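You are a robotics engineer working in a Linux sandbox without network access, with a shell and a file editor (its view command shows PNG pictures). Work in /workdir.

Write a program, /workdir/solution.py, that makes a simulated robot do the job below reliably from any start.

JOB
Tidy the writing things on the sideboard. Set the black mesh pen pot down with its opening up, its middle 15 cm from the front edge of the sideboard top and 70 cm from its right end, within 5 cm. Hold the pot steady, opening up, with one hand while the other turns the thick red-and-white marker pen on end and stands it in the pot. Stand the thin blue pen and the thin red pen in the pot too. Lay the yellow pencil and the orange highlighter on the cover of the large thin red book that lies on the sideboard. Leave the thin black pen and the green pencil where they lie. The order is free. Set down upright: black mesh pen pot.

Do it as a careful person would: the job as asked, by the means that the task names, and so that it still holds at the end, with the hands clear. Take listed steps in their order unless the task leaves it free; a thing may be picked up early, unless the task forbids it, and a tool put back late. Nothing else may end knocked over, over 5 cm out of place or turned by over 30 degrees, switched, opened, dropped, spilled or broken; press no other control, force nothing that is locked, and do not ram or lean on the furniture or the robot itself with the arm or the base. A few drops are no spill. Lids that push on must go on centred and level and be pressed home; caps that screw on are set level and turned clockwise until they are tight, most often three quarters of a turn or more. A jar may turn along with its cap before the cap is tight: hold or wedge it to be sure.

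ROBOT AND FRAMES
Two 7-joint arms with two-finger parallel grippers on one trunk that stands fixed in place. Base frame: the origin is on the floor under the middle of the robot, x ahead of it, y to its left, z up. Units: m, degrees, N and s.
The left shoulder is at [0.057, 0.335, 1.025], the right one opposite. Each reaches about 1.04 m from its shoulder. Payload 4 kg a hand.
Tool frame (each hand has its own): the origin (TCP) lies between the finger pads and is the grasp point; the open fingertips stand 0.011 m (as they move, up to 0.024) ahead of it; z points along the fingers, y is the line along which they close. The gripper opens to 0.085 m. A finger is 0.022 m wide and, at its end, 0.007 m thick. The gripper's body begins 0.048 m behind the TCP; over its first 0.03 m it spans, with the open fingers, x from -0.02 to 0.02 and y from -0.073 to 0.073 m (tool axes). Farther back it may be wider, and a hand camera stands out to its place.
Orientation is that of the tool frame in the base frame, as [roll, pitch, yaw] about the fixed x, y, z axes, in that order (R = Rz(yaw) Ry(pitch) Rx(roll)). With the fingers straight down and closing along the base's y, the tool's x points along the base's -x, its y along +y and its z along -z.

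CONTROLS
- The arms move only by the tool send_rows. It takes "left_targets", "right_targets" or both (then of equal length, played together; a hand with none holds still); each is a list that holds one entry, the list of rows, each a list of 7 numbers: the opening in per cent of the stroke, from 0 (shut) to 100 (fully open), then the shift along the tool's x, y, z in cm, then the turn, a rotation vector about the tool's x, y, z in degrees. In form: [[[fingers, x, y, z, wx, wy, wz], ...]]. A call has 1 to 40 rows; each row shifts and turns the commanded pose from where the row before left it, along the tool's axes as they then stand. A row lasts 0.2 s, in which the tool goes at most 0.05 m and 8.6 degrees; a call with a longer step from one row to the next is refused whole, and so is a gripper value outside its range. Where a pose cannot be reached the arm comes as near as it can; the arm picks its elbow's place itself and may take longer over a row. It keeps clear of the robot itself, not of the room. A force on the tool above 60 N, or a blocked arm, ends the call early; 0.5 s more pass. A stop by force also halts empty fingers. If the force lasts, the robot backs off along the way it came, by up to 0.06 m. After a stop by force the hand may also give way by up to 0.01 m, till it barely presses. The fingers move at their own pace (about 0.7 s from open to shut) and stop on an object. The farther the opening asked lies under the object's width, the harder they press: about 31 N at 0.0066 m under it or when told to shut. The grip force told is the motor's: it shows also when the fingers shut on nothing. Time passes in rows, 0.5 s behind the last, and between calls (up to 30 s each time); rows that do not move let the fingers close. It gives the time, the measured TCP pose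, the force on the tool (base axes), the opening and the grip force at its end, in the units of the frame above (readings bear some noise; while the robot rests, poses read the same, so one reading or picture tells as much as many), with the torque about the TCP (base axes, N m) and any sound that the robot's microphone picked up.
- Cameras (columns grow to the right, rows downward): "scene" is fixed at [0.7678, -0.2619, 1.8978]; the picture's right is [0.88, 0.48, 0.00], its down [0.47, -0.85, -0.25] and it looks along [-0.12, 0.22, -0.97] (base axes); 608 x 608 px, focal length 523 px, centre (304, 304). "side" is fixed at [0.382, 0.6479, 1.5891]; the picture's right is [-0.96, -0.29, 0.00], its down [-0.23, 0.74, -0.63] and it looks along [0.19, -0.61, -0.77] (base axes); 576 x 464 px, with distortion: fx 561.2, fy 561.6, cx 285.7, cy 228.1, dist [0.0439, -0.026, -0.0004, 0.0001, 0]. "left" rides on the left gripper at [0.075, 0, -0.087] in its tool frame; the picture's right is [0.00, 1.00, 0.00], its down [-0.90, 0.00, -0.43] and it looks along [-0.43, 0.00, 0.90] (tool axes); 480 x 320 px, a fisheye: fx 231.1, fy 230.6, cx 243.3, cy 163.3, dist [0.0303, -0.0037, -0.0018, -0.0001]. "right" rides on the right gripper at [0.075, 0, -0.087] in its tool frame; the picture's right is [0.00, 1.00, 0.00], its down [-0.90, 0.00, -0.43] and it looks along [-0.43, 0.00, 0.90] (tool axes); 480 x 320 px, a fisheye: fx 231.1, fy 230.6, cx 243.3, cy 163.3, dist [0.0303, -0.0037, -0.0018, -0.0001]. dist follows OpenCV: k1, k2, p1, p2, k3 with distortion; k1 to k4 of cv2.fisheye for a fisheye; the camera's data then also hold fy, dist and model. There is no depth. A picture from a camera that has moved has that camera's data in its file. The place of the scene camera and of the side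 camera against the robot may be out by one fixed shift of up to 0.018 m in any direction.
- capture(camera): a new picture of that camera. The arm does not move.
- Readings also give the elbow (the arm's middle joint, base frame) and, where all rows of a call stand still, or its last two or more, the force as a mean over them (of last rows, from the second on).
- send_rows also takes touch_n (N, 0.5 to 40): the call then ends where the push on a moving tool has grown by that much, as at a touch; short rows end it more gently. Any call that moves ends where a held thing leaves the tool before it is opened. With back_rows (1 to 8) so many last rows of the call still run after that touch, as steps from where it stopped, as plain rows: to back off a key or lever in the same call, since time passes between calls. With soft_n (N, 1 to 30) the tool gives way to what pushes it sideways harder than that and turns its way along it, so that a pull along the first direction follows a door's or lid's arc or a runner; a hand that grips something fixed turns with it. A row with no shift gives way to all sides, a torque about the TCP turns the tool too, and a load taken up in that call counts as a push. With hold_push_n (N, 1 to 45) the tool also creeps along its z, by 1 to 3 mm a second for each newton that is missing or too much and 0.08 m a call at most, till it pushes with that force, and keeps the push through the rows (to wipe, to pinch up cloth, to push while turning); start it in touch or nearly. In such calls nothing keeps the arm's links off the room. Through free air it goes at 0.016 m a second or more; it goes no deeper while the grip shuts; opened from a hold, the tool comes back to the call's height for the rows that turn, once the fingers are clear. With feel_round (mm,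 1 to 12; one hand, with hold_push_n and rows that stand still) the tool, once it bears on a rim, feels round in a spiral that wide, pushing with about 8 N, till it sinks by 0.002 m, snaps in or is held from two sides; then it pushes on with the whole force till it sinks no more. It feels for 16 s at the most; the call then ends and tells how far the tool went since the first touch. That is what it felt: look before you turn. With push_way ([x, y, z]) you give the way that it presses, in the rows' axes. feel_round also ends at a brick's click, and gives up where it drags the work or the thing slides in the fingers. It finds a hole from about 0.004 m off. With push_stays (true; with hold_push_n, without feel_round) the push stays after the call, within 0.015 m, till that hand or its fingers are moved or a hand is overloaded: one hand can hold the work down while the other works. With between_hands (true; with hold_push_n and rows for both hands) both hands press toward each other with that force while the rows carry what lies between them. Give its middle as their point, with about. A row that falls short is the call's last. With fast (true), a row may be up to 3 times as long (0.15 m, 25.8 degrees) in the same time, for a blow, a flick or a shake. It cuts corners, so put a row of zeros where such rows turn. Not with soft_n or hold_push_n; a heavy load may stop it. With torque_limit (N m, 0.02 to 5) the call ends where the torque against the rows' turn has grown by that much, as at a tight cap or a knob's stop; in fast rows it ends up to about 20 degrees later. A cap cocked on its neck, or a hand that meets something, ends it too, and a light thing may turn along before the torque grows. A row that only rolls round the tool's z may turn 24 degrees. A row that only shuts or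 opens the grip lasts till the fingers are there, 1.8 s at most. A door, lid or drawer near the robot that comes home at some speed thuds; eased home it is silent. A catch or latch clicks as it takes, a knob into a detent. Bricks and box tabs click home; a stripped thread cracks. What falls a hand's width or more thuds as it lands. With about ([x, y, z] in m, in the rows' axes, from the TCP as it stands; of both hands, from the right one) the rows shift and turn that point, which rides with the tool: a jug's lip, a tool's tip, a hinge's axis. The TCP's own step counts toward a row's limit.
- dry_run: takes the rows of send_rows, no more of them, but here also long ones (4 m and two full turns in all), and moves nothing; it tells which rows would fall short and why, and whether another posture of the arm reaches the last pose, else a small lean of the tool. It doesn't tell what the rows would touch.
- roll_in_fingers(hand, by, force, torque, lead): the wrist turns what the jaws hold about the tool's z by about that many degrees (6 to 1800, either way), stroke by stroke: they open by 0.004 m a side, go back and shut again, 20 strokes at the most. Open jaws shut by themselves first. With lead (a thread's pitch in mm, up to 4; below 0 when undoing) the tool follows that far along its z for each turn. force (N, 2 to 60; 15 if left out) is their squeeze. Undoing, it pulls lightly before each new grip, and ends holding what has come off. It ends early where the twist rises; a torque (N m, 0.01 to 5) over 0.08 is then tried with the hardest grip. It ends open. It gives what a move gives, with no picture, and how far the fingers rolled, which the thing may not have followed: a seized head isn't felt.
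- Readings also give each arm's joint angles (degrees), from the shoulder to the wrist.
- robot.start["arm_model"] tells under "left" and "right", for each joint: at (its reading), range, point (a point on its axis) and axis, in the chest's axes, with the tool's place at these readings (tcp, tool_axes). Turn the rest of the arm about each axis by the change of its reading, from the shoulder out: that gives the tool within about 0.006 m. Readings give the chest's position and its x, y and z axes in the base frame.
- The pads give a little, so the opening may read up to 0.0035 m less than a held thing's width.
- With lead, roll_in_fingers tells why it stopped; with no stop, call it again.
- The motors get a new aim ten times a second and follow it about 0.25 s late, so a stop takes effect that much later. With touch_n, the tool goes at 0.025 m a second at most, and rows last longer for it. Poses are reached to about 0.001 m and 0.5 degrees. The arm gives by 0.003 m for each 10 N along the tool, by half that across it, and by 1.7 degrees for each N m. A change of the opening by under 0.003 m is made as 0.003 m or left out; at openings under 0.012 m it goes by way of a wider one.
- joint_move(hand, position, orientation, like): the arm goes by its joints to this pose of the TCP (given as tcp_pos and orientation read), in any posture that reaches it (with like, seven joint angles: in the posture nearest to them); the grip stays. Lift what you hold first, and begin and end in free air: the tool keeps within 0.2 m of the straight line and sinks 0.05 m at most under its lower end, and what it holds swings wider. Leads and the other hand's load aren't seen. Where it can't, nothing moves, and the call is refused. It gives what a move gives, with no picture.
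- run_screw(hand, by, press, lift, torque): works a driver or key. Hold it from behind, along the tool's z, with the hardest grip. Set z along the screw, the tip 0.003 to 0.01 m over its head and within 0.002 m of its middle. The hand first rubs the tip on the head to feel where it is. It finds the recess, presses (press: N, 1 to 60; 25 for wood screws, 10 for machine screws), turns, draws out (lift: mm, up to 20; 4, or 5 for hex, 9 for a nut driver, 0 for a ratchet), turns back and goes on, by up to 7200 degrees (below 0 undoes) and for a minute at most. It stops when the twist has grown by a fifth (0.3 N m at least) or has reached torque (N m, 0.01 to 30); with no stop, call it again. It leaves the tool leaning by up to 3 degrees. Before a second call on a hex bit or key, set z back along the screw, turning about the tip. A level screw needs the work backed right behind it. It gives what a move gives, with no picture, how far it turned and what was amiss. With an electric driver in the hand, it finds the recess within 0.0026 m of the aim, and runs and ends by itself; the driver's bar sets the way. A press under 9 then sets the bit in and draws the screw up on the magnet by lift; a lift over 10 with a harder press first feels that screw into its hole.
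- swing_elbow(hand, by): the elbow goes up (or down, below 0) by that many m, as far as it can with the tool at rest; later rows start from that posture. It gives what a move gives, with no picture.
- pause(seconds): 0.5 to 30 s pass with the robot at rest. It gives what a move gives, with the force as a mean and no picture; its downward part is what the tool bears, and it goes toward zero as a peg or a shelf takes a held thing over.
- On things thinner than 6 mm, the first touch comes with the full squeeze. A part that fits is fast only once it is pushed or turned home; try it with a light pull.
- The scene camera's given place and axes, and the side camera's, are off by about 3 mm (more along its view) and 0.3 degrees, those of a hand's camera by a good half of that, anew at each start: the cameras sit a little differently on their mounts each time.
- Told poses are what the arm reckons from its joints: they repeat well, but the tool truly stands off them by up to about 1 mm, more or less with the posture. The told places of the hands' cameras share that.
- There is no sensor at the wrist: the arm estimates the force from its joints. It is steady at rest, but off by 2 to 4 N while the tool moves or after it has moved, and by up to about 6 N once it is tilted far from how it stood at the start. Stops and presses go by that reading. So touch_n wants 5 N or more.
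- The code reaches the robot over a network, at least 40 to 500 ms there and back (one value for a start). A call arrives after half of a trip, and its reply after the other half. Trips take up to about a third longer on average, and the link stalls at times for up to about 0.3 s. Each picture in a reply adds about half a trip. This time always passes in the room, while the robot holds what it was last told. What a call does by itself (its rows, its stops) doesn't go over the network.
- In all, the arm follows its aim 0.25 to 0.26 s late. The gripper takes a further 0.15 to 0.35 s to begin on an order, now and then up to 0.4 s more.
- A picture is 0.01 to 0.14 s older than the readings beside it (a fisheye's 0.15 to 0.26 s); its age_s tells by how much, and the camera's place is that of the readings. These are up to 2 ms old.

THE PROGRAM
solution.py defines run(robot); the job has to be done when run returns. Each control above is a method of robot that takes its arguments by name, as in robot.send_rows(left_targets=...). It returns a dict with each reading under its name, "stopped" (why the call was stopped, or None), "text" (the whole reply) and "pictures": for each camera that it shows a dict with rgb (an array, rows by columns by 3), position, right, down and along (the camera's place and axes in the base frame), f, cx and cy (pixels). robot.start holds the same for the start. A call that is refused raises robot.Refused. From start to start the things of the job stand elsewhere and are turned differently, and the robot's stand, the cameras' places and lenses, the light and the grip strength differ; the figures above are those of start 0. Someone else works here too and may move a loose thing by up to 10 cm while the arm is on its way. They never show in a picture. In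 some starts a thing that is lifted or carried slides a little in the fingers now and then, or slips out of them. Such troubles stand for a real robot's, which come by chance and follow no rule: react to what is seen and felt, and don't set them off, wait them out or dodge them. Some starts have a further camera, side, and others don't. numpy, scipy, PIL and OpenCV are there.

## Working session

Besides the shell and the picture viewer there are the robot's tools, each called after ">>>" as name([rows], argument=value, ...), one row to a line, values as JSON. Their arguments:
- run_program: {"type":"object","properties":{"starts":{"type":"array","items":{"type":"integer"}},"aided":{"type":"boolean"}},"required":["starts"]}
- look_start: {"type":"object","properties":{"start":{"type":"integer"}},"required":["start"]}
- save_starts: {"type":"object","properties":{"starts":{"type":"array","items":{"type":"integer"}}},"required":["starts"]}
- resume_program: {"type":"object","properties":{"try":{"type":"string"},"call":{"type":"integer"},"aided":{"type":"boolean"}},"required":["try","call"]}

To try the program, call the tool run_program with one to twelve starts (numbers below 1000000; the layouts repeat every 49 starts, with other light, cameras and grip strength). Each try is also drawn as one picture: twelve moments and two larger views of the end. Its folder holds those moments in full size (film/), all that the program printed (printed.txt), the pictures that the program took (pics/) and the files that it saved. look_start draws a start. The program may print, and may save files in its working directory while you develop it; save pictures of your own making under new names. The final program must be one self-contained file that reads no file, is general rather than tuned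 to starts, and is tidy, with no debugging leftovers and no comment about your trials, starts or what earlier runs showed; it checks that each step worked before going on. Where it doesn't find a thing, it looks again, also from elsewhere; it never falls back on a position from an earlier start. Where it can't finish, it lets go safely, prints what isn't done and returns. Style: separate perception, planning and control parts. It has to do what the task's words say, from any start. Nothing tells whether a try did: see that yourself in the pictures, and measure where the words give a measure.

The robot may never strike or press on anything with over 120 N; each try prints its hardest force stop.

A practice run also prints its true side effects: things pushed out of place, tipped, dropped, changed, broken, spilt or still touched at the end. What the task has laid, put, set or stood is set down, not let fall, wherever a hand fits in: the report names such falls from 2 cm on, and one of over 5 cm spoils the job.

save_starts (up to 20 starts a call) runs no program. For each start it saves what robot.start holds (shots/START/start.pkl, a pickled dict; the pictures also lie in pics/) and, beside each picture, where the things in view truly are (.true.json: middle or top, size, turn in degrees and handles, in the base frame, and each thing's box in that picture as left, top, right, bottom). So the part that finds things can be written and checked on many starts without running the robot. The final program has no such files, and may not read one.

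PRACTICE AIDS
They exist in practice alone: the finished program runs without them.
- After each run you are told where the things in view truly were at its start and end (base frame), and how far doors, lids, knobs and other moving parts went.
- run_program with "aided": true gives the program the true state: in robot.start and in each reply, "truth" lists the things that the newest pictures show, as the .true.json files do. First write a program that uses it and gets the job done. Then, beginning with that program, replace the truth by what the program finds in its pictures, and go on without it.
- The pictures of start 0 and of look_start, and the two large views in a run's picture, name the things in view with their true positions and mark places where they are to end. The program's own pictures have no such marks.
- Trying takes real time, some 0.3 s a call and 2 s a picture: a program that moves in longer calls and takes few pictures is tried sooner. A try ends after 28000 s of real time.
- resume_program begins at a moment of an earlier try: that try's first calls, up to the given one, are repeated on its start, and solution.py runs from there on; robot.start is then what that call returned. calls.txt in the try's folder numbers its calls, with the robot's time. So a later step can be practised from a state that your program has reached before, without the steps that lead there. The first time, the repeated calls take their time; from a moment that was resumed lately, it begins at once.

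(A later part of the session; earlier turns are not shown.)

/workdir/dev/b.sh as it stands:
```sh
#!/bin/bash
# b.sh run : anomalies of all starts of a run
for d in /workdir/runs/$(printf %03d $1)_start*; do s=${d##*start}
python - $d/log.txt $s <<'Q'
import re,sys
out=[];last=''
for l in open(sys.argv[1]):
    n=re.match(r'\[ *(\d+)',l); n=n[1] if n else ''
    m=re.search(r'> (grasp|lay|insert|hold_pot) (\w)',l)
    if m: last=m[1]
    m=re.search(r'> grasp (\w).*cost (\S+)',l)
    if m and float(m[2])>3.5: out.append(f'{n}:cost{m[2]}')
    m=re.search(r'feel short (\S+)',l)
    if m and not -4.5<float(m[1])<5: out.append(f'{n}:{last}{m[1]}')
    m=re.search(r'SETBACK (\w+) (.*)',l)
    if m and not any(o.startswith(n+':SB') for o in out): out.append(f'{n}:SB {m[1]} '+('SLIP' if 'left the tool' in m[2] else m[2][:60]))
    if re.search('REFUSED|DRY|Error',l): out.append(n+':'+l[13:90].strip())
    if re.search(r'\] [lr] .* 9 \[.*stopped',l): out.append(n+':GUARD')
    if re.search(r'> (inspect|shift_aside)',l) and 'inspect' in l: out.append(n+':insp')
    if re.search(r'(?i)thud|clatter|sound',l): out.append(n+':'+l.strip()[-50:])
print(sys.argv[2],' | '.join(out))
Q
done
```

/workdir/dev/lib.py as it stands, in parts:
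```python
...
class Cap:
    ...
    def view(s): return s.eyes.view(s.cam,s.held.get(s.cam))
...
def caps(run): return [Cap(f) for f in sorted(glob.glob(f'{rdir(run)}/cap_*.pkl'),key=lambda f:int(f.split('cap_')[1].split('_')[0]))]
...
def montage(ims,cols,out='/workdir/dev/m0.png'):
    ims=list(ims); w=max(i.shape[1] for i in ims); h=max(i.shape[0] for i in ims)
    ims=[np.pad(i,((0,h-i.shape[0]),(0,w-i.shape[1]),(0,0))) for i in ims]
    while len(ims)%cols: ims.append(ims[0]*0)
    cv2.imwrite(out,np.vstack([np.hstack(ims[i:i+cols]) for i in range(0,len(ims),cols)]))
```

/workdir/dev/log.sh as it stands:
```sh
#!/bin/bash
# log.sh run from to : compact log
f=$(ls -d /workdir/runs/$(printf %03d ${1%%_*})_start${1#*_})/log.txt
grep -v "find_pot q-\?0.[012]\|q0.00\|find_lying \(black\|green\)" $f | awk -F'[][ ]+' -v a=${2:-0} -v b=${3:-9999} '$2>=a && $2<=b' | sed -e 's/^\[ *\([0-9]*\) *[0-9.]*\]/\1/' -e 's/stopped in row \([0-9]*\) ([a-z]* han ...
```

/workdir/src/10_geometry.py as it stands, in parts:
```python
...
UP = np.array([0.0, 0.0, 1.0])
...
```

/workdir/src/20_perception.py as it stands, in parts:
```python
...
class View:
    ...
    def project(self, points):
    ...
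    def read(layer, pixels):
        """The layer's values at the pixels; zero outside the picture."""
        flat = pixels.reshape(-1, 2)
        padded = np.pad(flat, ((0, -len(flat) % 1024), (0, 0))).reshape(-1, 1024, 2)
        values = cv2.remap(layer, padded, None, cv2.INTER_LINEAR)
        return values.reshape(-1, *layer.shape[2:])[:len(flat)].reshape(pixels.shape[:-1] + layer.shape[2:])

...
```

>>> run_program(starts=[181,191,200,201,202,203,204,205,206,207,208,209], aided=true)

```text
start 181: the program ran to its end; ended at 465 s after 229 calls; force stops 0; side effects: none; picture: runs/016_start181/film.png
truly, at the start (base frame, m): pen pot middle [0.658, 0.18, 0.849], turned -90.0 degrees; sideboard top top [0.638, 0.07, 0.8], turned -90.0 degrees; marker pen middle [0.518, -0.04, 0.809], turned 0.0 degrees; pen middle [0.508, 0.35, 0.805], turned 0.0 degrees; pen middle [0.534, 0.297, 0.805], turned -7.0 degrees; pencil middle [0.517, -0.128, 0.804], turned -179.0 degrees; paperback middle [0.63, -0.35, 0.817], turned -63.0 degrees; highlighter middle [0.651, 0.002, 0.808], turned -177.0 degrees
truly, at the end (base frame, m): pen pot middle [0.58, 0.067, 0.849], turned -103.0 degrees; sideboard top top [0.638, 0.07, 0.8], turned -90.0 degrees; marker pen middle [0.596, 0.079, 0.87], turned -124.0 degrees; pen middle [0.576, 0.075, 0.863], turned -124.0 degrees; pen middle [0.594, 0.061, 0.865], turned 46.0 degrees; pencil middle [0.633, -0.333, 0.826], turned 136.0 degrees; paperback middle [0.63, -0.35, 0.817], turned -62.0 degrees; highlighter middle [0.632, -0.41, 0.83], turned 168.0 degrees; paperback middle [0.63, -0.35, 0.806], turned 85.0 degrees
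truly, parts that move: top sideboard drawer slides from 0 (shut) to 308 (open) mm: 0 at the start, 0 to 0 on the way, 0 at the end
Setback: stopped in row 20 (right hand): the held thing left the tool; the commanded pose is now the measured one
Setback: stopped in row 13 (left hand): the held thing left the tool; the commanded pose is now the measured one
The writing things are tidied.
cpu 58 calls 229 goal [0.579 0.067] depth 0.421 len 1.399

start 191: the program ran to its end; ended at 336 s after 186 calls; force stops 0; side effects: none; picture: runs/016_start191/film.png
truly, at the start (base frame, m): pen pot middle [0.67, 0.196, 0.849], turned -90.0 degrees; sideboard top top [0.638, 0.07, 0.8], turned -90.0 degrees; marker pen middle [0.53, -0.024, 0.809], turned 0.0 degrees; pen middle [0.52, 0.366, 0.805], turned 0.0 degrees; pen middle [0.55, 0.296, 0.805], turned 0.0 degrees; pencil middle [0.733, -0.084, 0.804], turned -80.0 degrees; paperback middle [0.63, -0.35, 0.817], turned -63.0 degrees; highlighter middle [0.61, -0.093, 0.808], turned -146.0 degrees; paperback middle [0.63, -0.35, 0.806], turned 76.0 degrees
truly, at the end (base frame, m): pen pot middle [0.58, 0.065, 0.849], turned -104.0 degrees; sideboard top top [0.638, 0.07, 0.8], turned -90.0 degrees; marker pen middle [0.589, 0.078, 0.87], turned -119.0 degrees; pen middle [0.581, 0.054, 0.863], turned -27.0 degrees; pen middle [0.566, 0.084, 0.875], turned 167.0 degrees; pencil middle [0.661, -0.344, 0.826], turned -80.0 degrees; paperback middle [0.63, -0.35, 0.817], turned -61.0 degrees; highlighter middle [0.598, -0.316, 0.83], turned -118.0 degrees; paperback middle [0.63, -0.35, 0.806], turned -42.0 degrees
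truly, parts that move: top sideboard drawer slides from 0 (shut) to 308 (open) mm: 0 at the start, 0 to 0 on the way, 0 at the end
Setback: the fingers missed the yellow pencil
The writing things are tidied.
cpu 44 calls 186 goal [0.578 0.067] depth 0.422 len 1.399

start 200: the program ran to its end; ended at 459 s after 234 calls; force stops 0; side effects: none; picture: runs/016_start200/film.png
truly, at the start (base frame, m): pen pot middle [0.766, 0.164, 0.849], turned 21.0 degrees; sideboard top top [0.738, 0.02, 0.8], turned -90.0 degrees; marker pen middle [0.672, -0.103, 0.809], turned 10.0 degrees; pen middle [0.62, 0.288, 0.805], turned 0.0 degrees; pen middle [0.643, 0.194, 0.805], turned -138.0 degrees; pencil middle [0.601, -0.212, 0.804], turned -6.0 degrees; paperback middle [0.73, -0.4, 0.817], turned -63.0 degrees; highlighter middle [0.883, 0.091, 0.808], turned -38.0 degrees
truly, at the end (base frame, m): pen pot middle [0.681, 0.017, 0.849], turned 23.0 degrees; sideboard top top [0.738, 0.02, 0.8], turned -90.0 degrees; marker pen middle [0.687, 0.03, 0.869], turned -127.0 degrees; pen middle [0.696, 0.015, 0.866], turned 58.0 degrees; pen middle [0.688, 0.008, 0.862], turned -174.0 degrees; pencil middle [0.722, -0.356, 0.826], turned -35.0 degrees; paperback middle [0.73, -0.4, 0.817], turned -60.0 degrees; highlighter middle [0.699, -0.4, 0.83], turned -49.0 degrees
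truly, parts that move: top sideboard drawer slides from 0 (shut) to 308 (open) mm: 0 at the start, 0 to 0 on the way, 0 at the end
Setback: the left hand has no way to go on
Setback: stopped in row 4 (left hand): the held thing left the tool; the commanded pose is now the measured one
The writing things are tidied.
cpu 60 calls 234 goal [0.68 0.02] depth 0.416 len 1.397

start 201: the program ran to its end; ended at 294 s after 170 calls; force stops 0; side effects: none; picture: runs/016_start201/film.png
truly, at the start (base frame, m): pen pot middle [0.72, 0.18, 0.849], turned -90.0 degrees; sideboard top top [0.688, 0.07, 0.8], turned -90.0 degrees; marker pen middle [0.568, -0.028, 0.809], turned -29.0 degrees; pen middle [0.57, 0.35, 0.805], turned 0.0 degrees; pen middle [0.589, 0.276, 0.805], turned -9.0 degrees; pencil middle [0.497, -0.218, 0.804], turned 87.0 degrees; paperback middle [0.68, -0.35, 0.817], turned -63.0 degrees; highlighter middle [0.761, -0.042, 0.808], turned -177.0 degrees
truly, at the end (base frame, m): pen pot middle [0.632, 0.07, 0.849], turned -104.0 degrees; sideboard top top [0.688, 0.07, 0.8], turned -90.0 degrees; marker pen middle [0.642, 0.076, 0.868], turned 46.0 degrees; pen middle [0.625, 0.057, 0.864], turned -56.0 degrees; pen middle [0.617, 0.068, 0.864], turned -114.0 degrees; pencil middle [0.648, -0.358, 0.826], turned 87.0 degrees; paperback middle [0.68, -0.35, 0.817], turned -66.0 degrees; highlighter middle [0.708, -0.304, 0.83], turned 121.0 degrees; paperback middle [0.68, -0.35, 0.806], turned -129.0 degrees
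truly, parts that move: top sideboard drawer slides from 0 (shut) to 308 (open) mm: 0 at the start, 0 to 0 on the way, 0 at the end; right sideboard door turns from 0 (shut) to 108 (open) degrees: 0 at the start, 0 to 0 on the way, 0 at the end; middle sideboard drawer slides from 0 (shut) to 308 (open) mm: 0 at the start, 0 to 0 on the way, 0 at the end
The writing things are tidied.
cpu 38 calls 170 goal [0.63  0.073] depth 0.415 len 1.391

start 202: the program ran to its end; ended at 335 s after 171 calls; force stops 0; side effects: none; picture: runs/016_start202/film.png
truly, at the start (base frame, m): pen pot middle [0.72, 0.18, 0.849], turned -90.0 degrees; sideboard top top [0.688, 0.07, 0.8], turned -90.0 degrees; marker pen middle [0.564, -0.021, 0.809], turned -163.0 degrees; pen middle [0.57, 0.35, 0.805], turned 0.0 degrees; pen middle [0.6, 0.28, 0.805], turned 0.0 degrees; pencil middle [0.565, -0.164, 0.804], turned -2.0 degrees; paperback middle [0.68, -0.35, 0.817], turned -63.0 degrees; highlighter middle [0.706, -0.116, 0.808], turned -74.0 degrees; paperback middle [0.68, -0.35, 0.806], turned 76.0 degrees
truly, at the end (base frame, m): pen pot middle [0.627, 0.064, 0.849], turned -119.0 degrees; sideboard top top [0.688, 0.07, 0.8], turned -90.0 degrees; marker pen middle [0.644, 0.07, 0.87], turned 47.0 degrees; pen middle [0.626, 0.052, 0.863], turned -42.0 degrees; pen middle [0.626, 0.062, 0.866], turned -67.0 degrees; pencil middle [0.673, -0.327, 0.826], turned -47.0 degrees; paperback middle [0.68, -0.35, 0.817], turned -60.0 degrees; highlighter middle [0.65, -0.373, 0.83], turned -58.0 degrees
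truly, parts that move: top sideboard drawer slides from 0 (shut) to 308 (open) mm: 0 at the start, 0 to 0 on the way, 0 at the end; right sideboard door turns from 0 (shut) to 108 (open) degrees: 0 at the start, 0 to 0 on the way, 0 at the end
The writing things are tidied.
cpu 41 calls 171 goal [0.626 0.065] depth 0.419 len 1.407

start 203: the program ran to its end; ended at 399 s after 203 calls; force stops 0; side effects: none; picture: runs/016_start203/film.png
truly, at the start (base frame, m): pen pot middle [0.777, 0.161, 0.849], turned 3.0 degrees; sideboard top top [0.738, 0.02, 0.8], turned -90.0 degrees; marker pen middle [0.639, -0.09, 0.809], turned 0.0 degrees; pen middle [0.629, 0.318, 0.805], turned -39.0 degrees; pen middle [0.646, 0.196, 0.805], turned -31.0 degrees; pencil middle [0.563, -0.288, 0.804], turned -102.0 degrees; paperback middle [0.73, -0.4, 0.817], turned -63.0 degrees; highlighter middle [0.858, 0.079, 0.808], turned 95.0 degrees
truly, at the end (base frame, m): pen pot middle [0.68, 0.016, 0.849], turned -13.0 degrees; sideboard top top [0.738, 0.02, 0.8], turned -90.0 degrees; marker pen middle [0.691, 0.028, 0.869], turned -123.0 degrees; pen middle [0.675, 0.005, 0.863], turned -56.0 degrees; pen middle [0.666, 0.018, 0.864], turned 63.0 degrees; pencil middle [0.702, -0.4, 0.826], turned -102.0 degrees; paperback middle [0.73, -0.4, 0.817], turned -64.0 degrees; highlighter middle [0.745, -0.398, 0.83], turned 94.0 degrees
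truly, parts that move: top sideboard drawer slides from 0 (shut) to 308 (open) mm: 0 at the start, 0 to 0 on the way, 0 at the end; right sideboard door turns from 0 (shut) to 108 (open) degrees: 0 at the start, 0 to 0 on the way, 0 at the end
The writing things are tidied.
cpu 46 calls 203 goal [0.679 0.017] depth 0.420 len 1.398

start 204: the program ran to its end; ended at 420 s after 196 calls; force stops 0; side effects: none; picture: runs/016_start204/film.png
truly, at the start (base frame, m): pen pot middle [0.702, 0.18, 0.849], turned -90.0 degrees; sideboard top top [0.688, 0.07, 0.8], turned -90.0 degrees; marker pen middle [0.562, -0.04, 0.809], turned 0.0 degrees; pen middle [0.552, 0.35, 0.805], turned 0.0 degrees; pen middle [0.582, 0.247, 0.805], turned -7.0 degrees; pencil middle [0.556, -0.098, 0.804], turned 176.0 degrees; paperback middle [0.68, -0.35, 0.817], turned -63.0 degrees; highlighter middle [0.532, 0.048, 0.808], turned -104.0 degrees
truly, at the end (base frame, m): pen pot middle [0.629, 0.07, 0.849], turned -105.0 degrees; sideboard top top [0.688, 0.07, 0.8], turned -90.0 degrees; marker pen middle [0.642, 0.08, 0.87], turned 56.0 degrees; pen middle [0.63, 0.05, 0.869], turned -51.0 degrees; pen middle [0.632, 0.063, 0.863], turned -38.0 degrees; pencil middle [0.683, -0.314, 0.826], turned 145.0 degrees; paperback middle [0.68, -0.35, 0.817], turned -60.0 degrees; highlighter middle [0.653, -0.394, 0.83], turned -104.0 degrees; paperback middle [0.68, -0.35, 0.806], turned 40.0 degrees
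truly, parts that move: top sideboard drawer slides from 0 (shut) to 308 (open) mm: 0 at the start, 0 to 0 on the way, 0 at the end
Setback: the right hand has no way to go on
The writing things are tidied.
cpu 46 calls 196 goal [0.629 0.069] depth 0.419 len 1.393

start 205: the program ran to its end; ended at 344 s after 186 calls; force stops 0; side effects: none; picture: runs/016_start205/film.png
truly, at the start (base frame, m): pen pot middle [0.772, 0.202, 0.849], turned -141.0 degrees; sideboard top top [0.738, 0.07, 0.8], turned -90.0 degrees; marker pen middle [0.63, -0.04, 0.809], turned 0.0 degrees; pen middle [0.615, 0.367, 0.805], turned -153.0 degrees; pen middle [0.65, 0.28, 0.805], turned 0.0 degrees; pencil middle [0.65, -0.12, 0.804], turned 0.0 degrees; paperback middle [0.73, -0.35, 0.817], turned -63.0 degrees; highlighter middle [0.598, -0.154, 0.808], turned -9.0 degrees
truly, at the end (base frame, m): pen pot middle [0.679, 0.073, 0.849], turned -159.0 degrees; sideboard top top [0.738, 0.07, 0.8], turned -90.0 degrees; marker pen middle [0.693, 0.078, 0.869], turned -132.0 degrees; pen middle [0.676, 0.063, 0.864], turned 133.0 degrees; pen middle [0.667, 0.073, 0.864], turned -126.0 degrees; pencil middle [0.713, -0.338, 0.826], turned 60.0 degrees; paperback middle [0.73, -0.35, 0.817], turned -61.0 degrees; highlighter middle [0.721, -0.412, 0.83], turned 36.0 degrees
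truly, parts that move: top sideboard drawer slides from 0 (shut) to 308 (open) mm: 0 at the start, 0 to 0 on the way, 0 at the end
The writing things are tidied.
cpu 42 calls 186 goal [0.678 0.072] depth 0.419 len 1.395

start 206: the program ran to its end; ended at 350 s after 181 calls; force stops 0; side effects: none; picture: runs/016_start206/film.png
truly, at the start (base frame, m): pen pot middle [0.76, 0.19, 0.849], turned -22.0 degrees; sideboard top top [0.738, 0.07, 0.8], turned -90.0 degrees; marker pen middle [0.607, -0.04, 0.809], turned -5.0 degrees; pen middle [0.626, 0.401, 0.805], turned 110.0 degrees; pen middle [0.65, 0.28, 0.805], turned 0.0 degrees; pencil middle [0.767, -0.15, 0.804], turned -165.0 degrees; paperback middle [0.73, -0.35, 0.817], turned -63.0 degrees; highlighter middle [0.815, 0.056, 0.808], turned -90.0 degrees
truly, at the end (base frame, m): pen pot middle [0.681, 0.07, 0.849], turned -37.0 degrees; sideboard top top [0.738, 0.07, 0.8], turned -90.0 degrees; marker pen middle [0.685, 0.078, 0.866], turned -129.0 degrees; pen middle [0.673, 0.085, 0.864], turned -133.0 degrees; pen middle [0.701, 0.066, 0.867], turned 62.0 degrees; pencil middle [0.731, -0.307, 0.826], turned -136.0 degrees; paperback middle [0.73, -0.35, 0.817], turned -67.0 degrees; highlighter middle [0.765, -0.372, 0.83], turned -90.0 degrees
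truly, parts that move: top sideboard drawer slides from 0 (shut) to 308 (open) mm: 0 at the start, 0 to 0 on the way, 0 at the end
The writing things are tidied.
cpu 41 calls 181 goal [0.68 0.07] depth 0.418 len 1.401

start 207: the program ran to its end; ended at 464 s after 208 calls; force stops 0; side effects: none; picture: runs/016_start207/film.png
truly, at the start (base frame, m): pen pot middle [0.73, 0.169, 0.849], turned -176.0 degrees; sideboard top top [0.688, 0.02, 0.8], turned -90.0 degrees; marker pen middle [0.58, -0.09, 0.809], turned 0.0 degrees; pen middle [0.57, 0.3, 0.805], turned 0.0 degrees; pen middle [0.59, 0.232, 0.805], turned -141.0 degrees; pencil middle [0.6, -0.17, 0.804], turned 0.0 degrees; paperback middle [0.68, -0.4, 0.817], turned -63.0 degrees; highlighter middle [0.853, -0.247, 0.808], turned 88.0 degrees
truly, at the end (base frame, m): pen pot middle [0.631, 0.014, 0.849], turned 156.0 degrees; sideboard top top [0.688, 0.02, 0.8], turned -90.0 degrees; marker pen middle [0.627, 0.024, 0.865], turned -129.0 degrees; pen middle [0.645, -0.01, 0.874], turned -44.0 degrees; pen middle [0.632, 0.005, 0.862], turned 46.0 degrees; pencil middle [0.673, -0.376, 0.826], turned -45.0 degrees; paperback middle [0.68, -0.4, 0.817], turned -58.0 degrees; highlighter middle [0.635, -0.422, 0.83], turned 107.0 degrees
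truly, parts that move: top sideboard drawer slides from 0 (shut) to 308 (open) mm: 0 at the start, 0 to 0 on the way, 0 at the end
Setback: stopped in row 17 (left hand): the held thing left the tool; the commanded pose is now the measured one
Setback: stopped in row 37 (left hand): the held thing left the tool; the commanded pose is now the measured one
The writing things are tidied.
cpu 56 calls 208 goal [0.626 0.019] depth 0.414 len 1.393

start 208: the program ran to its end; ended at 296 s after 172 calls; force stops 0; side effects: none; picture: runs/016_start208/film.png
truly, at the start (base frame, m): pen pot middle [0.705, 0.234, 0.849], turned 83.0 degrees; sideboard top top [0.638, 0.07, 0.8], turned -90.0 degrees; marker pen middle [0.547, -0.04, 0.809], turned 0.0 degrees; pen middle [0.537, 0.35, 0.805], turned 0.0 degrees; pen middle [0.551, 0.251, 0.805], turned -90.0 degrees; pencil middle [0.69, -0.154, 0.804], turned -177.0 degrees; paperback middle [0.63, -0.35, 0.817], turned -63.0 degrees; highlighter middle [0.592, -0.102, 0.808], turned -18.0 degrees; paperback middle [0.63, -0.35, 0.806], turned 76.0 degrees
truly, at the end (base frame, m): pen pot middle [0.577, 0.068, 0.849], turned 66.0 degrees; sideboard top top [0.638, 0.07, 0.8], turned -90.0 degrees; marker pen middle [0.568, 0.083, 0.871], turned 104.0 degrees; pen middle [0.575, 0.057, 0.863], turned -160.0 degrees; pen middle [0.586, 0.066, 0.863], turned 103.0 degrees; pencil middle [0.631, -0.335, 0.826], turned 138.0 degrees; paperback middle [0.63, -0.35, 0.817], turned -65.0 degrees; highlighter middle [0.639, -0.292, 0.83], turned -32.0 degrees; paperback middle [0.63, -0.35, 0.806], turned -114.0 degrees
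The writing things are tidied.
cpu 40 calls 172 goal [0.578 0.067] depth 0.420 len 1.395

start 209: the program ran to its end; ended at 362 s after 170 calls; force stops 0; side effects: none; picture: runs/016_start209/film.png
truly, at the start (base frame, m): pen pot middle [0.703, 0.18, 0.849], turned -90.0 degrees; sideboard top top [0.688, 0.07, 0.8], turned -90.0 degrees; marker pen middle [0.564, -0.032, 0.809], turned 148.0 degrees; pen middle [0.553, 0.35, 0.805], turned 0.0 degrees; pen middle [0.583, 0.28, 0.805], turned 0.0 degrees; pencil middle [0.698, -0.094, 0.804], turned 108.0 degrees; paperback middle [0.68, -0.35, 0.817], turned -63.0 degrees; highlighter middle [0.802, 0.135, 0.808], turned 61.0 degrees
truly, at the end (base frame, m): pen pot middle [0.629, 0.066, 0.849], turned -105.0 degrees; sideboard top top [0.688, 0.07, 0.8], turned -90.0 degrees; marker pen middle [0.636, 0.072, 0.867], turned -132.0 degrees; pen middle [0.615, 0.055, 0.865], turned -74.0 degrees; pen middle [0.615, 0.068, 0.864], turned -124.0 degrees; pencil middle [0.711, -0.351, 0.826], turned 107.0 degrees; paperback middle [0.68, -0.35, 0.817], turned -61.0 degrees; highlighter middle [0.649, -0.331, 0.83], turned 77.0 degrees
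truly, parts that move: top sideboard drawer slides from 0 (shut) to 308 (open) mm: 0 at the start, 0 to 0 on the way, 0 at the end; right sideboard door turns from 0 (shut) to 108 (open) degrees: 0 at the start, 0 to 0 on the way, 0 at the end
The writing things are tidied.
cpu 40 calls 170 goal [0.629 0.067] depth 0.419 len 1.402
```

```bash
cd /workdir && export OMP_NUM_THREADS=1 && dev/b.sh 16; python dev/evfalse.py 16
```

```text
181 90:SB stand SLIP | 157:SB stand SLIP | 223:insp | 226:insp
191 21:SB grasp the fingers missed the yellow pencil | 23:SB pick the fingers missed the yellow pencil | 180:insp | 183:insp
200 90:SB pick the left hand has no way to go on | 107:SB lay SLIP | 161:lay5.7 | 228:insp | 231:insp
201 164:insp | 167:insp
202 165:insp | 168:insp
203 197:insp | 200:insp
204 78:SB pick the right hand has no way to go on | 190:insp | 193:insp
205 59:lay5.8 | 180:insp | 183:insp
206 175:insp | 178:insp
207 91:cost6.3 | 153:commanded pose is now the measured one heard: thud | 153:SB stand SLIP | 170:SB stand SLIP | 202:insp | 205:insp
208 130:insert19.7 | 166:insp | 169:insp
209 164:insp | 167:insp
016_start203 {'black pen at [0.54 0.23 0.8 ]': (16, 16, 1)}
016_start206 {'black pen at [0.53 0.22 0.8 ]': (16, 16, 1)}
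```

```bash
cd /workdir && dev/log.sh 16_191 11 24; echo; dev/log.sh 16_200 84 112; echo; dev/log.sh 16_204 72 82; echo; dev/log.sh 16_207 146 174
```

```text
11 > pick right yellow pencil 
12 r 20 [ 0.741 -0.123 0.906] w 0.0241 F [-1.1, 0.0, 1.3] q [ 9 70 1 15 -19 96 -91] 
13 capture right
13 L yellow pencil q0.98 seen1.0 [ 0.734 -0.09 0.804] b-79 d0 err[ 1 -6 0] Tyaw-80 Ttilt0
13 L highlighter q0.97 seen1.0 [ 0.608 -0.09 0.808] b-147 d0 err[-2 3 0] Tyaw-146 Ttilt0
15 r 3 [ 0.74 -0.123 0.907] w 0.0241 F [-0.4, 0.0, -0.2] q [ 9 70 0 15 -19 96 -90] 
16 r 3 9 [ 0.737 -0.107 0.859] w 0.0241 F [-0.1, -1.2, 1.2] q [ 10 69 0 26 -18 86 -88] 
17 capture right
17 L marker q0.74 seen1.0 [ 0.519 -0.018 0.808] b0 d0 err[-11 6 -1] Tyaw0 Ttilt0
17 L yellow pencil q0.94 seen1.0 [ 0.734 -0.09 0.804] b101 d0 err[ -3 -61 0] Tyaw-80 Ttilt0
17 L highlighter q0.97 seen1.0 [ 0.607 -0.09 0.808] b-147 d0 err[-3 3 0] Tyaw-146 Ttilt0
17 > grasp right cost 0.8 open 0.024 held [ 0. -0. 0.023] [ 0.951 0. -0.309] roll 0
18 r 2 9 [ 0.736 -0.101 0.837] w 0.0241 F [-0.4, -0.7, 0.9] q [ 11 70 0 28 -18 83 -88] 
19 r 7 5 [ 0.736 -0.097 0.828] w 0.0241 F [-0.9, -0.7, 1.4] q [ 11 70 0 28 -18 82 -88] TOUCH7
19 feel short 1.5
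20 r 1 [ 0.735 -0.098 0.828] w 0.0241 F [-0.7, 0.0, 0.9] q [ 11 70 0 28 -18 82 -88] 
21 r 1 [ 0.735 -0.098 0.828] w 0.0 F [-1.8, 0.1, 0.3] q [ 11 70 0 28 -18 82 -88] 
21 < SETBACK grasp the fingers missed the yellow pencil
22 r 1 [ 0.735 -0.098 0.828] w 0.0241 F [-1.5, 0.0, 0.7] q [ 11 70 0 28 -18 82 -88] 
23 r 5 [ 0.74 -0.123 0.908] w 0.0241 F [0.1, 1.3, 0.3] q [ 9 69 0 16 -19 95 -90] 
23 < SETBACK pick the fingers missed the yellow pencil
23 < SETBACK lay_on_book the fingers missed the yellow pencil
24 r 20 [ 0.34 -0.35 1.1 ] w 0.0241 F [0.9, -0.9, -0.9] q [ -8 -4 -4 101 0 84 5] 

84 l 21 [0.34 0.35 1.101] w 0.0853 F [-0.2, -0.8, 0.0] q [-33 -4 -26 100 -2 84 8] 
85 l joint_move [0.34 0.35 1.1 ] w 0.0853 F [0.1, -1.2, 0.3] q [ -7 -4 -3 100 0 84 5] 
86 l 1 [0.34 0.35 1.1 ] w 0.0403 F [0.0, -1.2, 0.4] q [ -8 -4 -3 100 0 84 5] 
87 capture scene
87 find_pot q0.60 [0.679 0.019 0.8 ] err[-2 2 0] Tyaw23 Ttilt0
87 L marker q0.27 seen1.0 [ 0.712 -0.546 0.808] b7 d0 err[ 23 -574 -60] Tyaw-132 Ttilt66
87 L blue pen q0.75 seen1.0 [0.617 0.292 0.805] b-2 d0 err[-3 4 0] Tyaw0 Ttilt0
87 L red pen q0.71 seen1.0 [0.645 0.196 0.805] b-138 d0 err[2 2 0] Tyaw-138 Ttilt0
87 L yellow pencil q0.73 seen1.0 [ 0.726 -0.362 0.826] b145 d0 err[ 4 -6 0] Tyaw-35 Ttilt0
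87 L highlighter q0.77 seen1.0 [0.882 0.094 0.808] b-39 d0 err[-1 3 0] Tyaw-38 Ttilt0
87 > lay_on_book highlighter 4.2 
88 > pick left highlighter 
89 l 23 [0.808 0.129 0.885] w 0.0331 F [-1.4, -0.8, 0.6] q [ -1 51 -21 80 9 7 27] 
90 capture left
90 find_pot q0.35 [0.689 0.022 0.8 ] err[8 5 0] Tyaw23 Ttilt0
90 L highlighter q0.77 seen1.0 [0.881 0.094 0.808] b-39 d0 err[-2 3 0] Tyaw-38 Ttilt0
90 < SETBACK pick the left hand has no way to go on
90 < SETBACK lay_on_book the left hand has no way to go on
91 l 23 [0.339 0.349 1.1 ] w 0.0331 F [0.2, -2.3, -0.4] q [ -6 -4 -1 101 0 84 4] 
92 l 1 [0.339 0.349 1.1 ] w 0.0403 F [0.2, -2.1, -0.3] q [ -6 -4 -1 101 0 84 4] 
93 capture scene
93 find_pot q0.62 [0.679 0.02 0.8 ] err[-2 3 0] Tyaw23 Ttilt0
93 L marker q0.27 seen1.0 [ 0.713 -0.545 0.808] b6 d0 err[ 24 -573 -60] Tyaw-132 Ttilt66
93 L blue pen q0.75 seen1.0 [0.62 0.291 0.805] b-1 d0 err[0 3 0] Tyaw0 Ttilt0
93 L red pen q0.75 seen1.0 [0.645 0.196 0.805] b-138 d0 err[2 2 0] Tyaw-138 Ttilt0
93 L yellow pencil q0.73 seen1.0 [ 0.726 -0.362 0.826] b145 d0 err[ 4 -6 0] Tyaw-35 Ttilt0
93 L highlighter q0.78 seen1.0 [0.882 0.094 0.808] b-39 d0 err[-1 3 0] Tyaw-38 Ttilt0
93 > lay_on_book highlighter 4.2 
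93 > shift_aside highlighter 4.2 
94 > pick left highlighter 
95 l 22 [0.834 0.133 0.895] w 0.0331 F [-1.1, 0.0, 0.5] q [ 0 57 -19 57 -4 37 35] 
96 capture left
96 find_pot q0.47 [0.687 0.023 0.8 ] err[6 6 0] Tyaw23 Ttilt0
96 L highlighter q0.78 seen1.0 [0.882 0.097 0.808] b-39 d0 err[-1 6 0] Tyaw-38 Ttilt0
98 l 3 [0.833 0.137 0.893] w 0.0331 F [-1.0, -1.0, 0.6] q [ -1 57 -20 57 -4 37 36] 
99 l 3 9 [0.856 0.118 0.853] w 0.0331 F [-1.6, -0.2, 1.3] q [ 2 63 -19 50 -4 37 36] 
100 capture left
100 L highlighter q0.66 seen1.0 [0.882 0.094 0.808] b-39 d0 err[-1 3 0] Tyaw-38 Ttilt0
100 > grasp left cost 0.7 open 0.033 held [ 0. -0. 0.02] [ 0.809 -0. 0.588] roll 0
101 l 2 9 [0.867 0.11 0.834] w 0.0331 F [-1.2, -1.8, -0.1] q [ 3 66 -18 46 -4 37 35] 
102 l 7 5 [0.874 0.103 0.826] w 0.0331 F [-1.1, -0.7, 0.0] q [ 4 69 -18 43 -4 38 35] TOUCH7
102 feel short -0.8
103 l 1 [0.873 0.104 0.825] w 0.0331 F [-0.6, -0.8, -0.2] q [ 4 68 -18 44 -4 38 35] 
104 l 1 [0.873 0.104 0.826] w 0.0159 F [-0.9, -0.9, 0.6] q [ 4 68 -18 44 -4 38 35] 
105 l 5 [0.85 0.123 0.863] w 0.0159 F [-2.4, -1.1, -0.5] q [ 1 62 -19 52 -4 37 36] 
105 > lay left 
107 l 29 [0.823 0.131 0.922] w 0.0 F [-1.2, -1.4, -0.6] q [ 0 54 -19 57 -4 39 35] stopped in row 4 (left hand): the held thing left the tool; the commanded pose is now th
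107 < SETBACK lay stopped in row 4 (left hand): the held thing left the tool; the commanded pose is now the measured one
107 < SETBACK shift_aside stopped in row 4 (left hand): the held thing left the tool; the commanded pose is now the measured one
107 > put_down left 
108 l 21 [0.34 0.349 1.1 ] w 0.0 F [0.2, -1.3, 0.2] q [ -6 -4 -1 101 0 84 4] 
109 l 1 [0.34 0.349 1.1 ] w 0.04 F [0.0, -1.4, 0.2] q [ -6 -4 -1 101 0 84 4] 
110 capture scene
110 find_pot q0.59 [0.679 0.02 0.8 ] err[-2 3 0] Tyaw23 Ttilt0
110 L marker q0.27 seen1.0 [ 0.712 -0.546 0.808] b7 d0 err[ 23 -574 -60] Tyaw-132 Ttilt66
110 L blue pen q0.74 seen1.0 [0.617 0.292 0.805] b-2 d0 err[-3 4 0] Tyaw0 Ttilt0
110 L red pen q0.74 seen1.0 [0.645 0.196 0.805] b-138 d0 err[2 2 0] Tyaw-138 Ttilt0
110 L yellow pencil q0.73 seen1.0 [ 0.727 -0.362 0.826] b145 d0 err[ 5 -6 0] Tyaw-35 Ttilt0
110 L highlighter q0.81 seen1.0 [0.85 0.118 0.808] b-39 d0 err[ 0 3 -1] Tyaw-39 Ttilt0
110 > lay_on_book highlighter 4.2 
110 > shift_aside highlighter 4.2 
111 > pick left highlighter 
112 l 20 [0.815 0.148 0.903] w 0.0328 F [-1.9, -0.5, 0.5] q [ 3 57 -14 49 -2 51 32] 

72 r 36 [ 0.481 -0.037 0.906] w 0.0331 F [-0.7, -2.7, 1.3] q [ 12 36 -46 100 52 53 96] 
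73 capture right
73 L marker q0.89 seen1.0 [ 0.561 -0.04 0.808] b-1 d0 err[-1 0 -1] Tyaw0 Ttilt0
75 r 3 [ 0.48 -0.038 0.906] w 0.0331 F [-0.1, -1.9, 1.2] q [ 12 36 -46 101 52 53 97] 
76 r 3 9 [ 0.496 -0.038 0.859] w 0.0331 F [0.7, -0.8, 1.8] q [ 14 41 -42 102 57 48 93] 
77 capture right
77 L marker q0.46 seen0.7 [ 0.565 -0.109 0.808] b161 d0 err[-37 6 -2] Tyaw-14 Ttilt90
78 r 3 [ 0.479 -0.038 0.906] w 0.0331 F [0.8, -1.1, -0.3] q [ 12 36 -46 100 52 53 97] 
78 < SETBACK pick the right hand has no way to go on
78 < SETBACK stand_marker the right hand has no way to go on
79 r 37 [ 0.34 -0.35 1.099] w 0.0331 F [0.9, -0.4, 0.6] q [-20 -4 -14 100 -1 83 6] 
80 r 1 [ 0.34 -0.35 1.099] w 0.0403 F [0.9, -0.5, 0.6] q [-20 -4 -14 100 -1 84 6] 
80 > release_pot 
81 l 1 [0.628 0.072 0.871] w 0.0851 F [-0.1, 1.2, -2.3] q [ 0 53 -1 111 -114 62 165] 
82 l 11 [0.583 0.15 0.919] w 0.0851 F [-0.7, 2.0, -1.4] q [ -9 44 3 119 -103 67 162] 

146 capture left
146 L red pen q0.64 seen1.0 [0.591 0.233 0.805] b-140 d0 err[1 1 0] Tyaw-141 Ttilt0
146 > grasp left cost 0.0 open 0.026 held [-0.043 -0. 0.036] [-0.951 -0. 0.309] roll 0
147 l 2 9 [0.633 0.266 0.838] w 0.026 F [-0.3, 3.3, 1.1] q [ 0 58 0 54 -11 83 -36] 
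148 l 7 5 [0.63 0.264 0.826] w 0.026 F [-1.5, 1.0, 0.7] q [ 0 58 0 56 -12 80 -36] TOUCH7
148 feel short -0.6
149 l 1 [0.63 0.264 0.826] w 0.026 F [-1.4, 1.0, 0.3] q [ 0 58 0 56 -12 80 -36] 
150 l 1 [0.63 0.265 0.826] w 0.012 F [-0.6, 1.4, 1.2] q [ 0 58 0 56 -12 80 -36] 
151 l 5 [0.64 0.273 0.866] w 0.012 F [0.3, 2.5, 0.8] q [ 0 57 0 50 -11 87 -36] 
151 > stand left 
153 l 20 [0.572 0.122 1.016] w 0.0 F [-1.8, 1.5, -1.5] q [ 1 18 -21 102 -2 30 16] stopped in row 17 (left hand): the held thing left the tool; the commanded pose is now t
153 < SETBACK stand stopped in row 17 (left hand): the held thing left the tool; the commanded pose is now the measured one
153 < SETBACK stand_pen stopped in row 17 (left hand): the held thing left the tool; the commanded pose is now the measured one
153 > put_down left 
154 l 12 [0.34 0.35 1.1 ] w 0.0 F [-0.3, 2.3, -0.1] q [-10 -4 -5 101 0 84 5] 
155 l 1 [0.34 0.35 1.1 ] w 0.04 F [-0.3, 2.2, -0.1] q [-10 -4 -5 100 0 84 5] 
156 capture scene
156 find_pot q0.63 [0.626 0.014 0.8 ] err[-5 1 0] Tyaw156 Ttilt0
156 L marker q0.25 seen1.0 [ 0.557 -0.3 0.808] b97 d0 err[ -77 -328 -60] Tyaw-132 Ttilt66
156 L red pen q0.80 seen0.9 [0.566 0.14 0.805] b148 d0 err[-4 1 1] Tyaw148 Ttilt54
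156 L yellow pencil q0.94 seen1.0 [ 0.672 -0.38 0.826] b135 d0 err[-1 -4 0] Tyaw-45 Ttilt0
156 L highlighter q0.85 seen1.0 [ 0.63 -0.422 0.831] b107 d0 err[-5 0 1] Tyaw107 Ttilt18
156 > stand_pen red pen 4.2 
157 > pick left red pen 
158 l 31 [0.499 0.182 0.906] w 0.026 F [-0.6, 1.8, -0.8] q [ 16 20 1 114 -12 30 -154] 
159 capture left
159 L red pen q0.80 seen1.0 [0.567 0.135 0.805] b147 d0 err[-3 -4 1] Tyaw148 Ttilt54
161 l 3 [0.501 0.176 0.907] w 0.026 F [-0.3, 2.4, 0.2] q [ 15 21 -1 113 -10 30 -156] 
162 l 3 9 [0.515 0.168 0.86 ] w 0.026 F [-1.7, 2.8, -0.4] q [ 15 27 -2 114 -11 22 -154] 
163 capture left
163 L red pen q0.75 seen1.0 [0.567 0.136 0.805] b147 d0 err[-3 -3 1] Tyaw148 Ttilt54
163 > grasp left cost 0.0 open 0.026 held [-0.043 0. 0.036] [ 0.951 0. -0.309] roll 0
164 l 2 9 [0.521 0.165 0.837] w 0.026 F [0.4, 1.7, 0.3] q [ 14 31 -3 114 -12 18 -152] 
165 l 7 5 [0.523 0.163 0.826] w 0.026 F [0.4, 1.2, 1.3] q [ 15 32 -2 113 -12 18 -153] TOUCH7
165 feel short -0.2
166 l 1 [0.523 0.163 0.826] w 0.026 F [0.4, 1.2, 0.8] q [ 15 32 -2 114 -12 18 -153] 
167 l 1 [0.524 0.163 0.826] w 0.0092 F [0.4, 1.4, 0.5] q [ 15 32 -2 113 -12 18 -152] 
168 l 5 [0.512 0.17 0.866] w 0.0092 F [-1.3, 2.2, -1.6] q [ 16 26 0 114 -12 23 -153] 
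168 > stand left 
170 l 40 [0.577 0.12 1.037] w 0.0 F [-0.6, 1.4, -0.4] q [ 3 17 -28 99 25 36 -28] stopped in row 37 (left hand): the held thing left the tool; the commanded pose is now th
170 < SETBACK stand stopped in row 37 (left hand): the held thing left the tool; the commanded pose is now the measured one
170 < SETBACK stand_pen stopped in row 37 (left hand): the held thing left the tool; the commanded pose is now the measured one
170 > put_down left 
171 l 12 [0.339 0.35 1.101] w 0.0 F [0.0, 2.2, 1.4] q [-23 -4 -17 100 -1 84 7] 
172 l 1 [0.34 0.35 1.1 ] w 0.04 F [-0.1, 2.5, 0.8] q [-23 -4 -17 100 -1 84 7] 
173 capture scene
173 find_pot q0.63 [0.626 0.014 0.8 ] err[-5 1 0] Tyaw156 Ttilt0
173 L marker q0.25 seen1.0 [ 0.562 -0.339 0.808] b-83 d0 err[ -72 -367 -60] Tyaw-132 Ttilt66
173 L red pen q0.71 seen1.0 [0.63 0.146 0.805] b-8 d0 err[-4 0 0] Tyaw-9 Ttilt179
173 L yellow pencil q0.94 seen1.0 [ 0.672 -0.38 0.826] b-45 d0 err[-1 -4 0] Tyaw-45 Ttilt0
173 L highlighter q0.85 seen1.0 [ 0.629 -0.422 0.831] b107 d0 err[-6 0 1] Tyaw107 Ttilt18
173 > stand_pen red pen 4.2 
174 > pick left red pen 
```

```bash
cd /workdir && export OMP_NUM_THREADS=1 && dev/log.sh 16_208 118 136; cat dev/ends.py | head -30; python - <<'E'
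exec(open('/workdir/dev/lib.py').read())
ims=[]
for r in ('16_207','16_191','16_208','16_204'):
    cs=[c for c in caps(r) if 'inspect' in c.stack]
    c=cs[-2]; v=c.view(); im=c.c['pic']['rgb'][...,::-1]; p=v.project(c.world.pot+0.07*UP).astype(int)
    im=np.pad(im,((90,90),(90,90),(0,0)))[p[1]:p[1]+180,p[0]:p[0]+180]; ims.append(cv2.resize(im,None,fx=2,fy=2,interpolation=cv2.INTER_CUBIC))
montage(ims,4)
E
```

```text
118 l 1 [0.594 0.348 0.827] w 0.0092 F [0.3, 0.3, 1.1] q [-3 56 -2 61 1 81 0] 
119 l 5 [0.606 0.349 0.866] w 0.0092 F [-1.4, -1.0, 0.0] q [-3 55 -1 54 1 89 0] 
119 > stand left 
121 l 15 [0.549 0.106 1.046] w 0.0088 F [-1.0, 0.1, 0.3] q [ 5 15 -19 98 -4 39 16] 
122 capture left
122 find_pot q0.52 [0.578 0.063 0.8 ] err[ 1 -5 0] Tyaw66 Ttilt0
122 find_held q0.97 moved 0 blue pen [0.534 0.117 0.994] b-36 d48 err[ 2 -3 5] Tyaw-40 Ttilt48 prior err[ 2 -3 5] Tyaw-40 Ttilt48
122 find_standing q0.19 marker [0.567 0.078 0.868] b-80 d-66 err[-6 14 -3] Tyaw64 Ttilt90
124 l 12 [0.594 0.068 1.046] w 0.0088 F [0.1, -0.8, -0.4] q [-40 48 -78 119 -27 -16 74] 
125 capture left
125 find_held q0.91 moved 0 blue pen [0.604 0.057 0.992] b-49 d84 err[ 0 -1 5] Tyaw-74 Ttilt84 prior err[ 0 -1 5] Tyaw-74 Ttilt84
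127 l 3 [0.594 0.069 1.046] w 0.0088 F [-1.3, -1.5, -0.9] q [-40 48 -78 119 -28 -16 76] 
127 > insert left 
128 l 10 9 [0.586 0.075 0.956] w 0.0088 F [-0.1, -2.8, 0.3] q [-37 64 -75 125 -17 -30 79] 
129 l 16 5 [0.587 0.076 0.95 ] w 0.0088 F [0.1, -1.5, 1.9] q [-37 65 -74 125 -16 -30 78] TOUCH5
130 l 14 5 [0.586 0.076 0.95 ] w 0.0088 F [-0.2, -1.1, 0.8] q [-37 65 -74 125 -16 -29 78] TOUCH3
130 feel short 19.7
131 capture left
131 find_held q0.83 moved 0 blue pen [0.597 0.064 0.896] b-49 d84 err[ 0 -1 6] Tyaw-73 Ttilt84 prior err[ 0 -1 6] Tyaw-73 Ttilt84
132 l 1 [0.586 0.076 0.95 ] w 0.024 F [-0.2, -1.2, -0.6] q [-37 65 -74 125 -16 -29 78] 
133 l 12 [0.554 0.114 1.047] w 0.024 F [-2.7, -1.4, -0.7] q [-14 16 -33 102 -17 35 44] 
134 capture left
134 find_pot q0.61 [0.577 0.062 0.8 ] err[ 0 -6 0] Tyaw66 Ttilt0
134 find_standing q0.66 marker [0.563 0.08 0.87 ] b107 d71 err[-4 -3 -1] Tyaw106 Ttilt78
134 find_standing q0.69 blue pen [0.571 0.051 0.866] b-161 d58 err[-4 -6 3] Tyaw-160 Ttilt124
135 l 12 [0.339 0.349 1.1 ] w 0.024 F [0.4, -2.0, 1.3] q [-19 -4 -14 100 -1 84 6] 
136 l 1 [0.34 0.349 1.1 ] w 0.04 F [0.5, -2.1, 1.4] q [-19 -4 -14 100 -1 84 6] 
exec(open('/workdir/dev/lib.py').read())
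IM=[]
for rid in sys.argv[1:]:
    cs=[c for c in caps(rid) if 'inspect' in c.stack][-2:]
    c=cs[0]; v=c.view(); u,w=v.project(c.world.pot+0.08*UP).astype(int)
    im=np.pad(v.rgb[...,::-1],((100,100),(100,100),(0,0)))[w+10:w+190,u+10:u+190]; im=cv2.resize(im,(300,300),interpolation=cv2.INTER_CUBIC); cv2.putText(im,rid,(5,18),0,0.6,(0,255,0),1); IM.append(im)
montage(IM,4)
```

View /workdir/dev/m0.png

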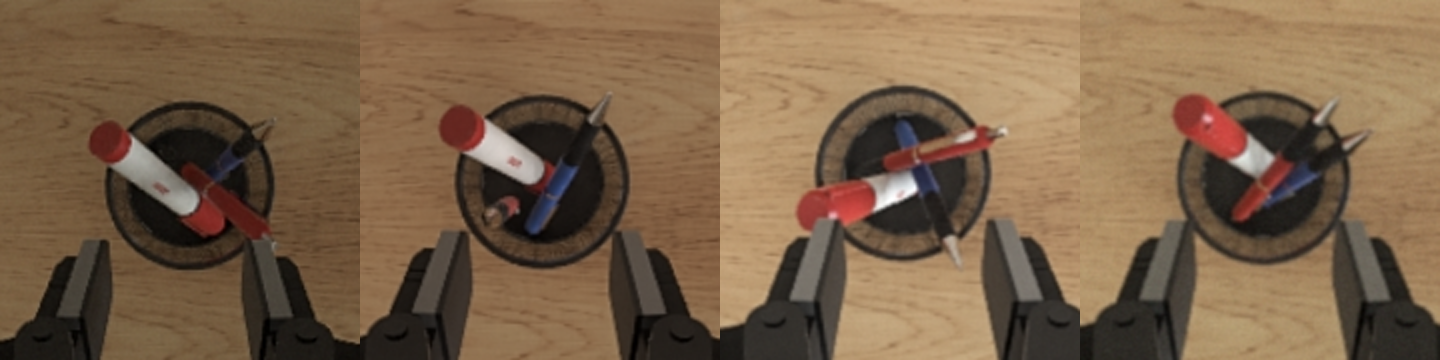

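```bash
cd /workdir && export OMP_NUM_THREADS=1 && dev/log.sh 16_208 92 114 | grep -v "^[0-9]* [lr] " ; python - <<'E'
exec(open('/workdir/dev/lib.py').read())
ims=[]
cs=[c for c in caps('16_208') if 95<=int(c.f.split('cap_')[1][:3])<=134]
for c in cs:
    v=c.view(); im=c.c['pic']['rgb'][...,::-1]; p=v.project(c.world.pot+0.07*UP).astype(int); s=30 if c.cam=='scene' else 75
    if not (0<=p[0]<im.shape[1] and 0<=p[1]<im.shape[0]): continue
    im=np.pad(im,((s,s),(s,s),(0,0)))[p[1]:p[1]+2*s,p[0]:p[0]+2*s]; im=cv2.resize(im,(300,300),interpolation=cv2.INTER_CUBIC); cv2.putText(im,c.f.split('cap_')[1][:9],(3,15),0,0.5,(0,255,0),1); ims.append(im)
montage(ims,5)
E
```

```text
93 feel short 4.3
94 capture right
94 find_held q0.97 moved 0 marker [0.574 0.068 0.877] b61 d84 err[-1 -1 -2] Tyaw65 Ttilt84 prior err[-1 -1 -2] Tyaw65 Ttilt84
97 capture right
97 find_pot q0.42 [0.579 0.066 0.8 ] err[ 2 -2 0] Tyaw66 Ttilt0
97 find_standing q0.67 marker [0.566 0.052 0.871] b58 d-74 err[ -7 -12 -1] Tyaw-16 Ttilt90
100 > release_pot 
103 capture left
103 find_pot q0.90 [0.575 0.065 0.8 ] err[-2 -3 0] Tyaw66 Ttilt0
107 capture scene
107 find_pot q0.45 [0.579 0.062 0.8 ] err[ 2 -6 0] Tyaw66 Ttilt0
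107 L marker q0.24 seen1.0 [ 0.514 -0.256 0.808] b99 d0 err[ -59 -320 -62] Tyaw64 Ttilt90
107 L blue pen q0.66 seen1.0 [0.536 0.345 0.805] b0 d0 err[-1 -5 0] Tyaw0 Ttilt0
107 L red pen q0.62 seen1.0 [0.553 0.244 0.805] b-89 d0 err[ 2 -7 0] Tyaw-90 Ttilt0
107 L yellow pencil q0.52 seen1.0 [ 0.63 -0.337 0.826] b138 d0 err[-1 -2 0] Tyaw138 Ttilt0
107 L highlighter q0.72 seen1.0 [ 0.641 -0.295 0.831] b-32 d0 err[ 2 -3 1] Tyaw-32 Ttilt0
107 > stand_pen blue pen 4.2 
108 > pick left blue pen 
110 capture left
110 find_pot q0.34 [0.582 0.067 0.8 ] err[ 5 -1 0] Tyaw66 Ttilt0
110 L blue pen q0.89 seen1.0 [0.542 0.347 0.805] b1 d0 err[ 5 -3 0] Tyaw0 Ttilt0
110 L red pen q0.92 seen1.0 [0.556 0.25 0.805] b-89 d0 err[ 5 -1 0] Tyaw-90 Ttilt0
114 capture left
114 L blue pen q0.87 seen1.0 [0.542 0.348 0.805] b1 d0 err[ 5 -2 0] Tyaw0 Ttilt0
114 L red pen q0.84 seen0.9 [0.556 0.25 0.805] b-90 d0 err[ 5 -1 0] Tyaw-90 Ttilt0
114 > grasp left cost 0.0 open 0.026 held [-0.043 0. 0.036] [ 0.951 -0. -0.309] roll 0
```

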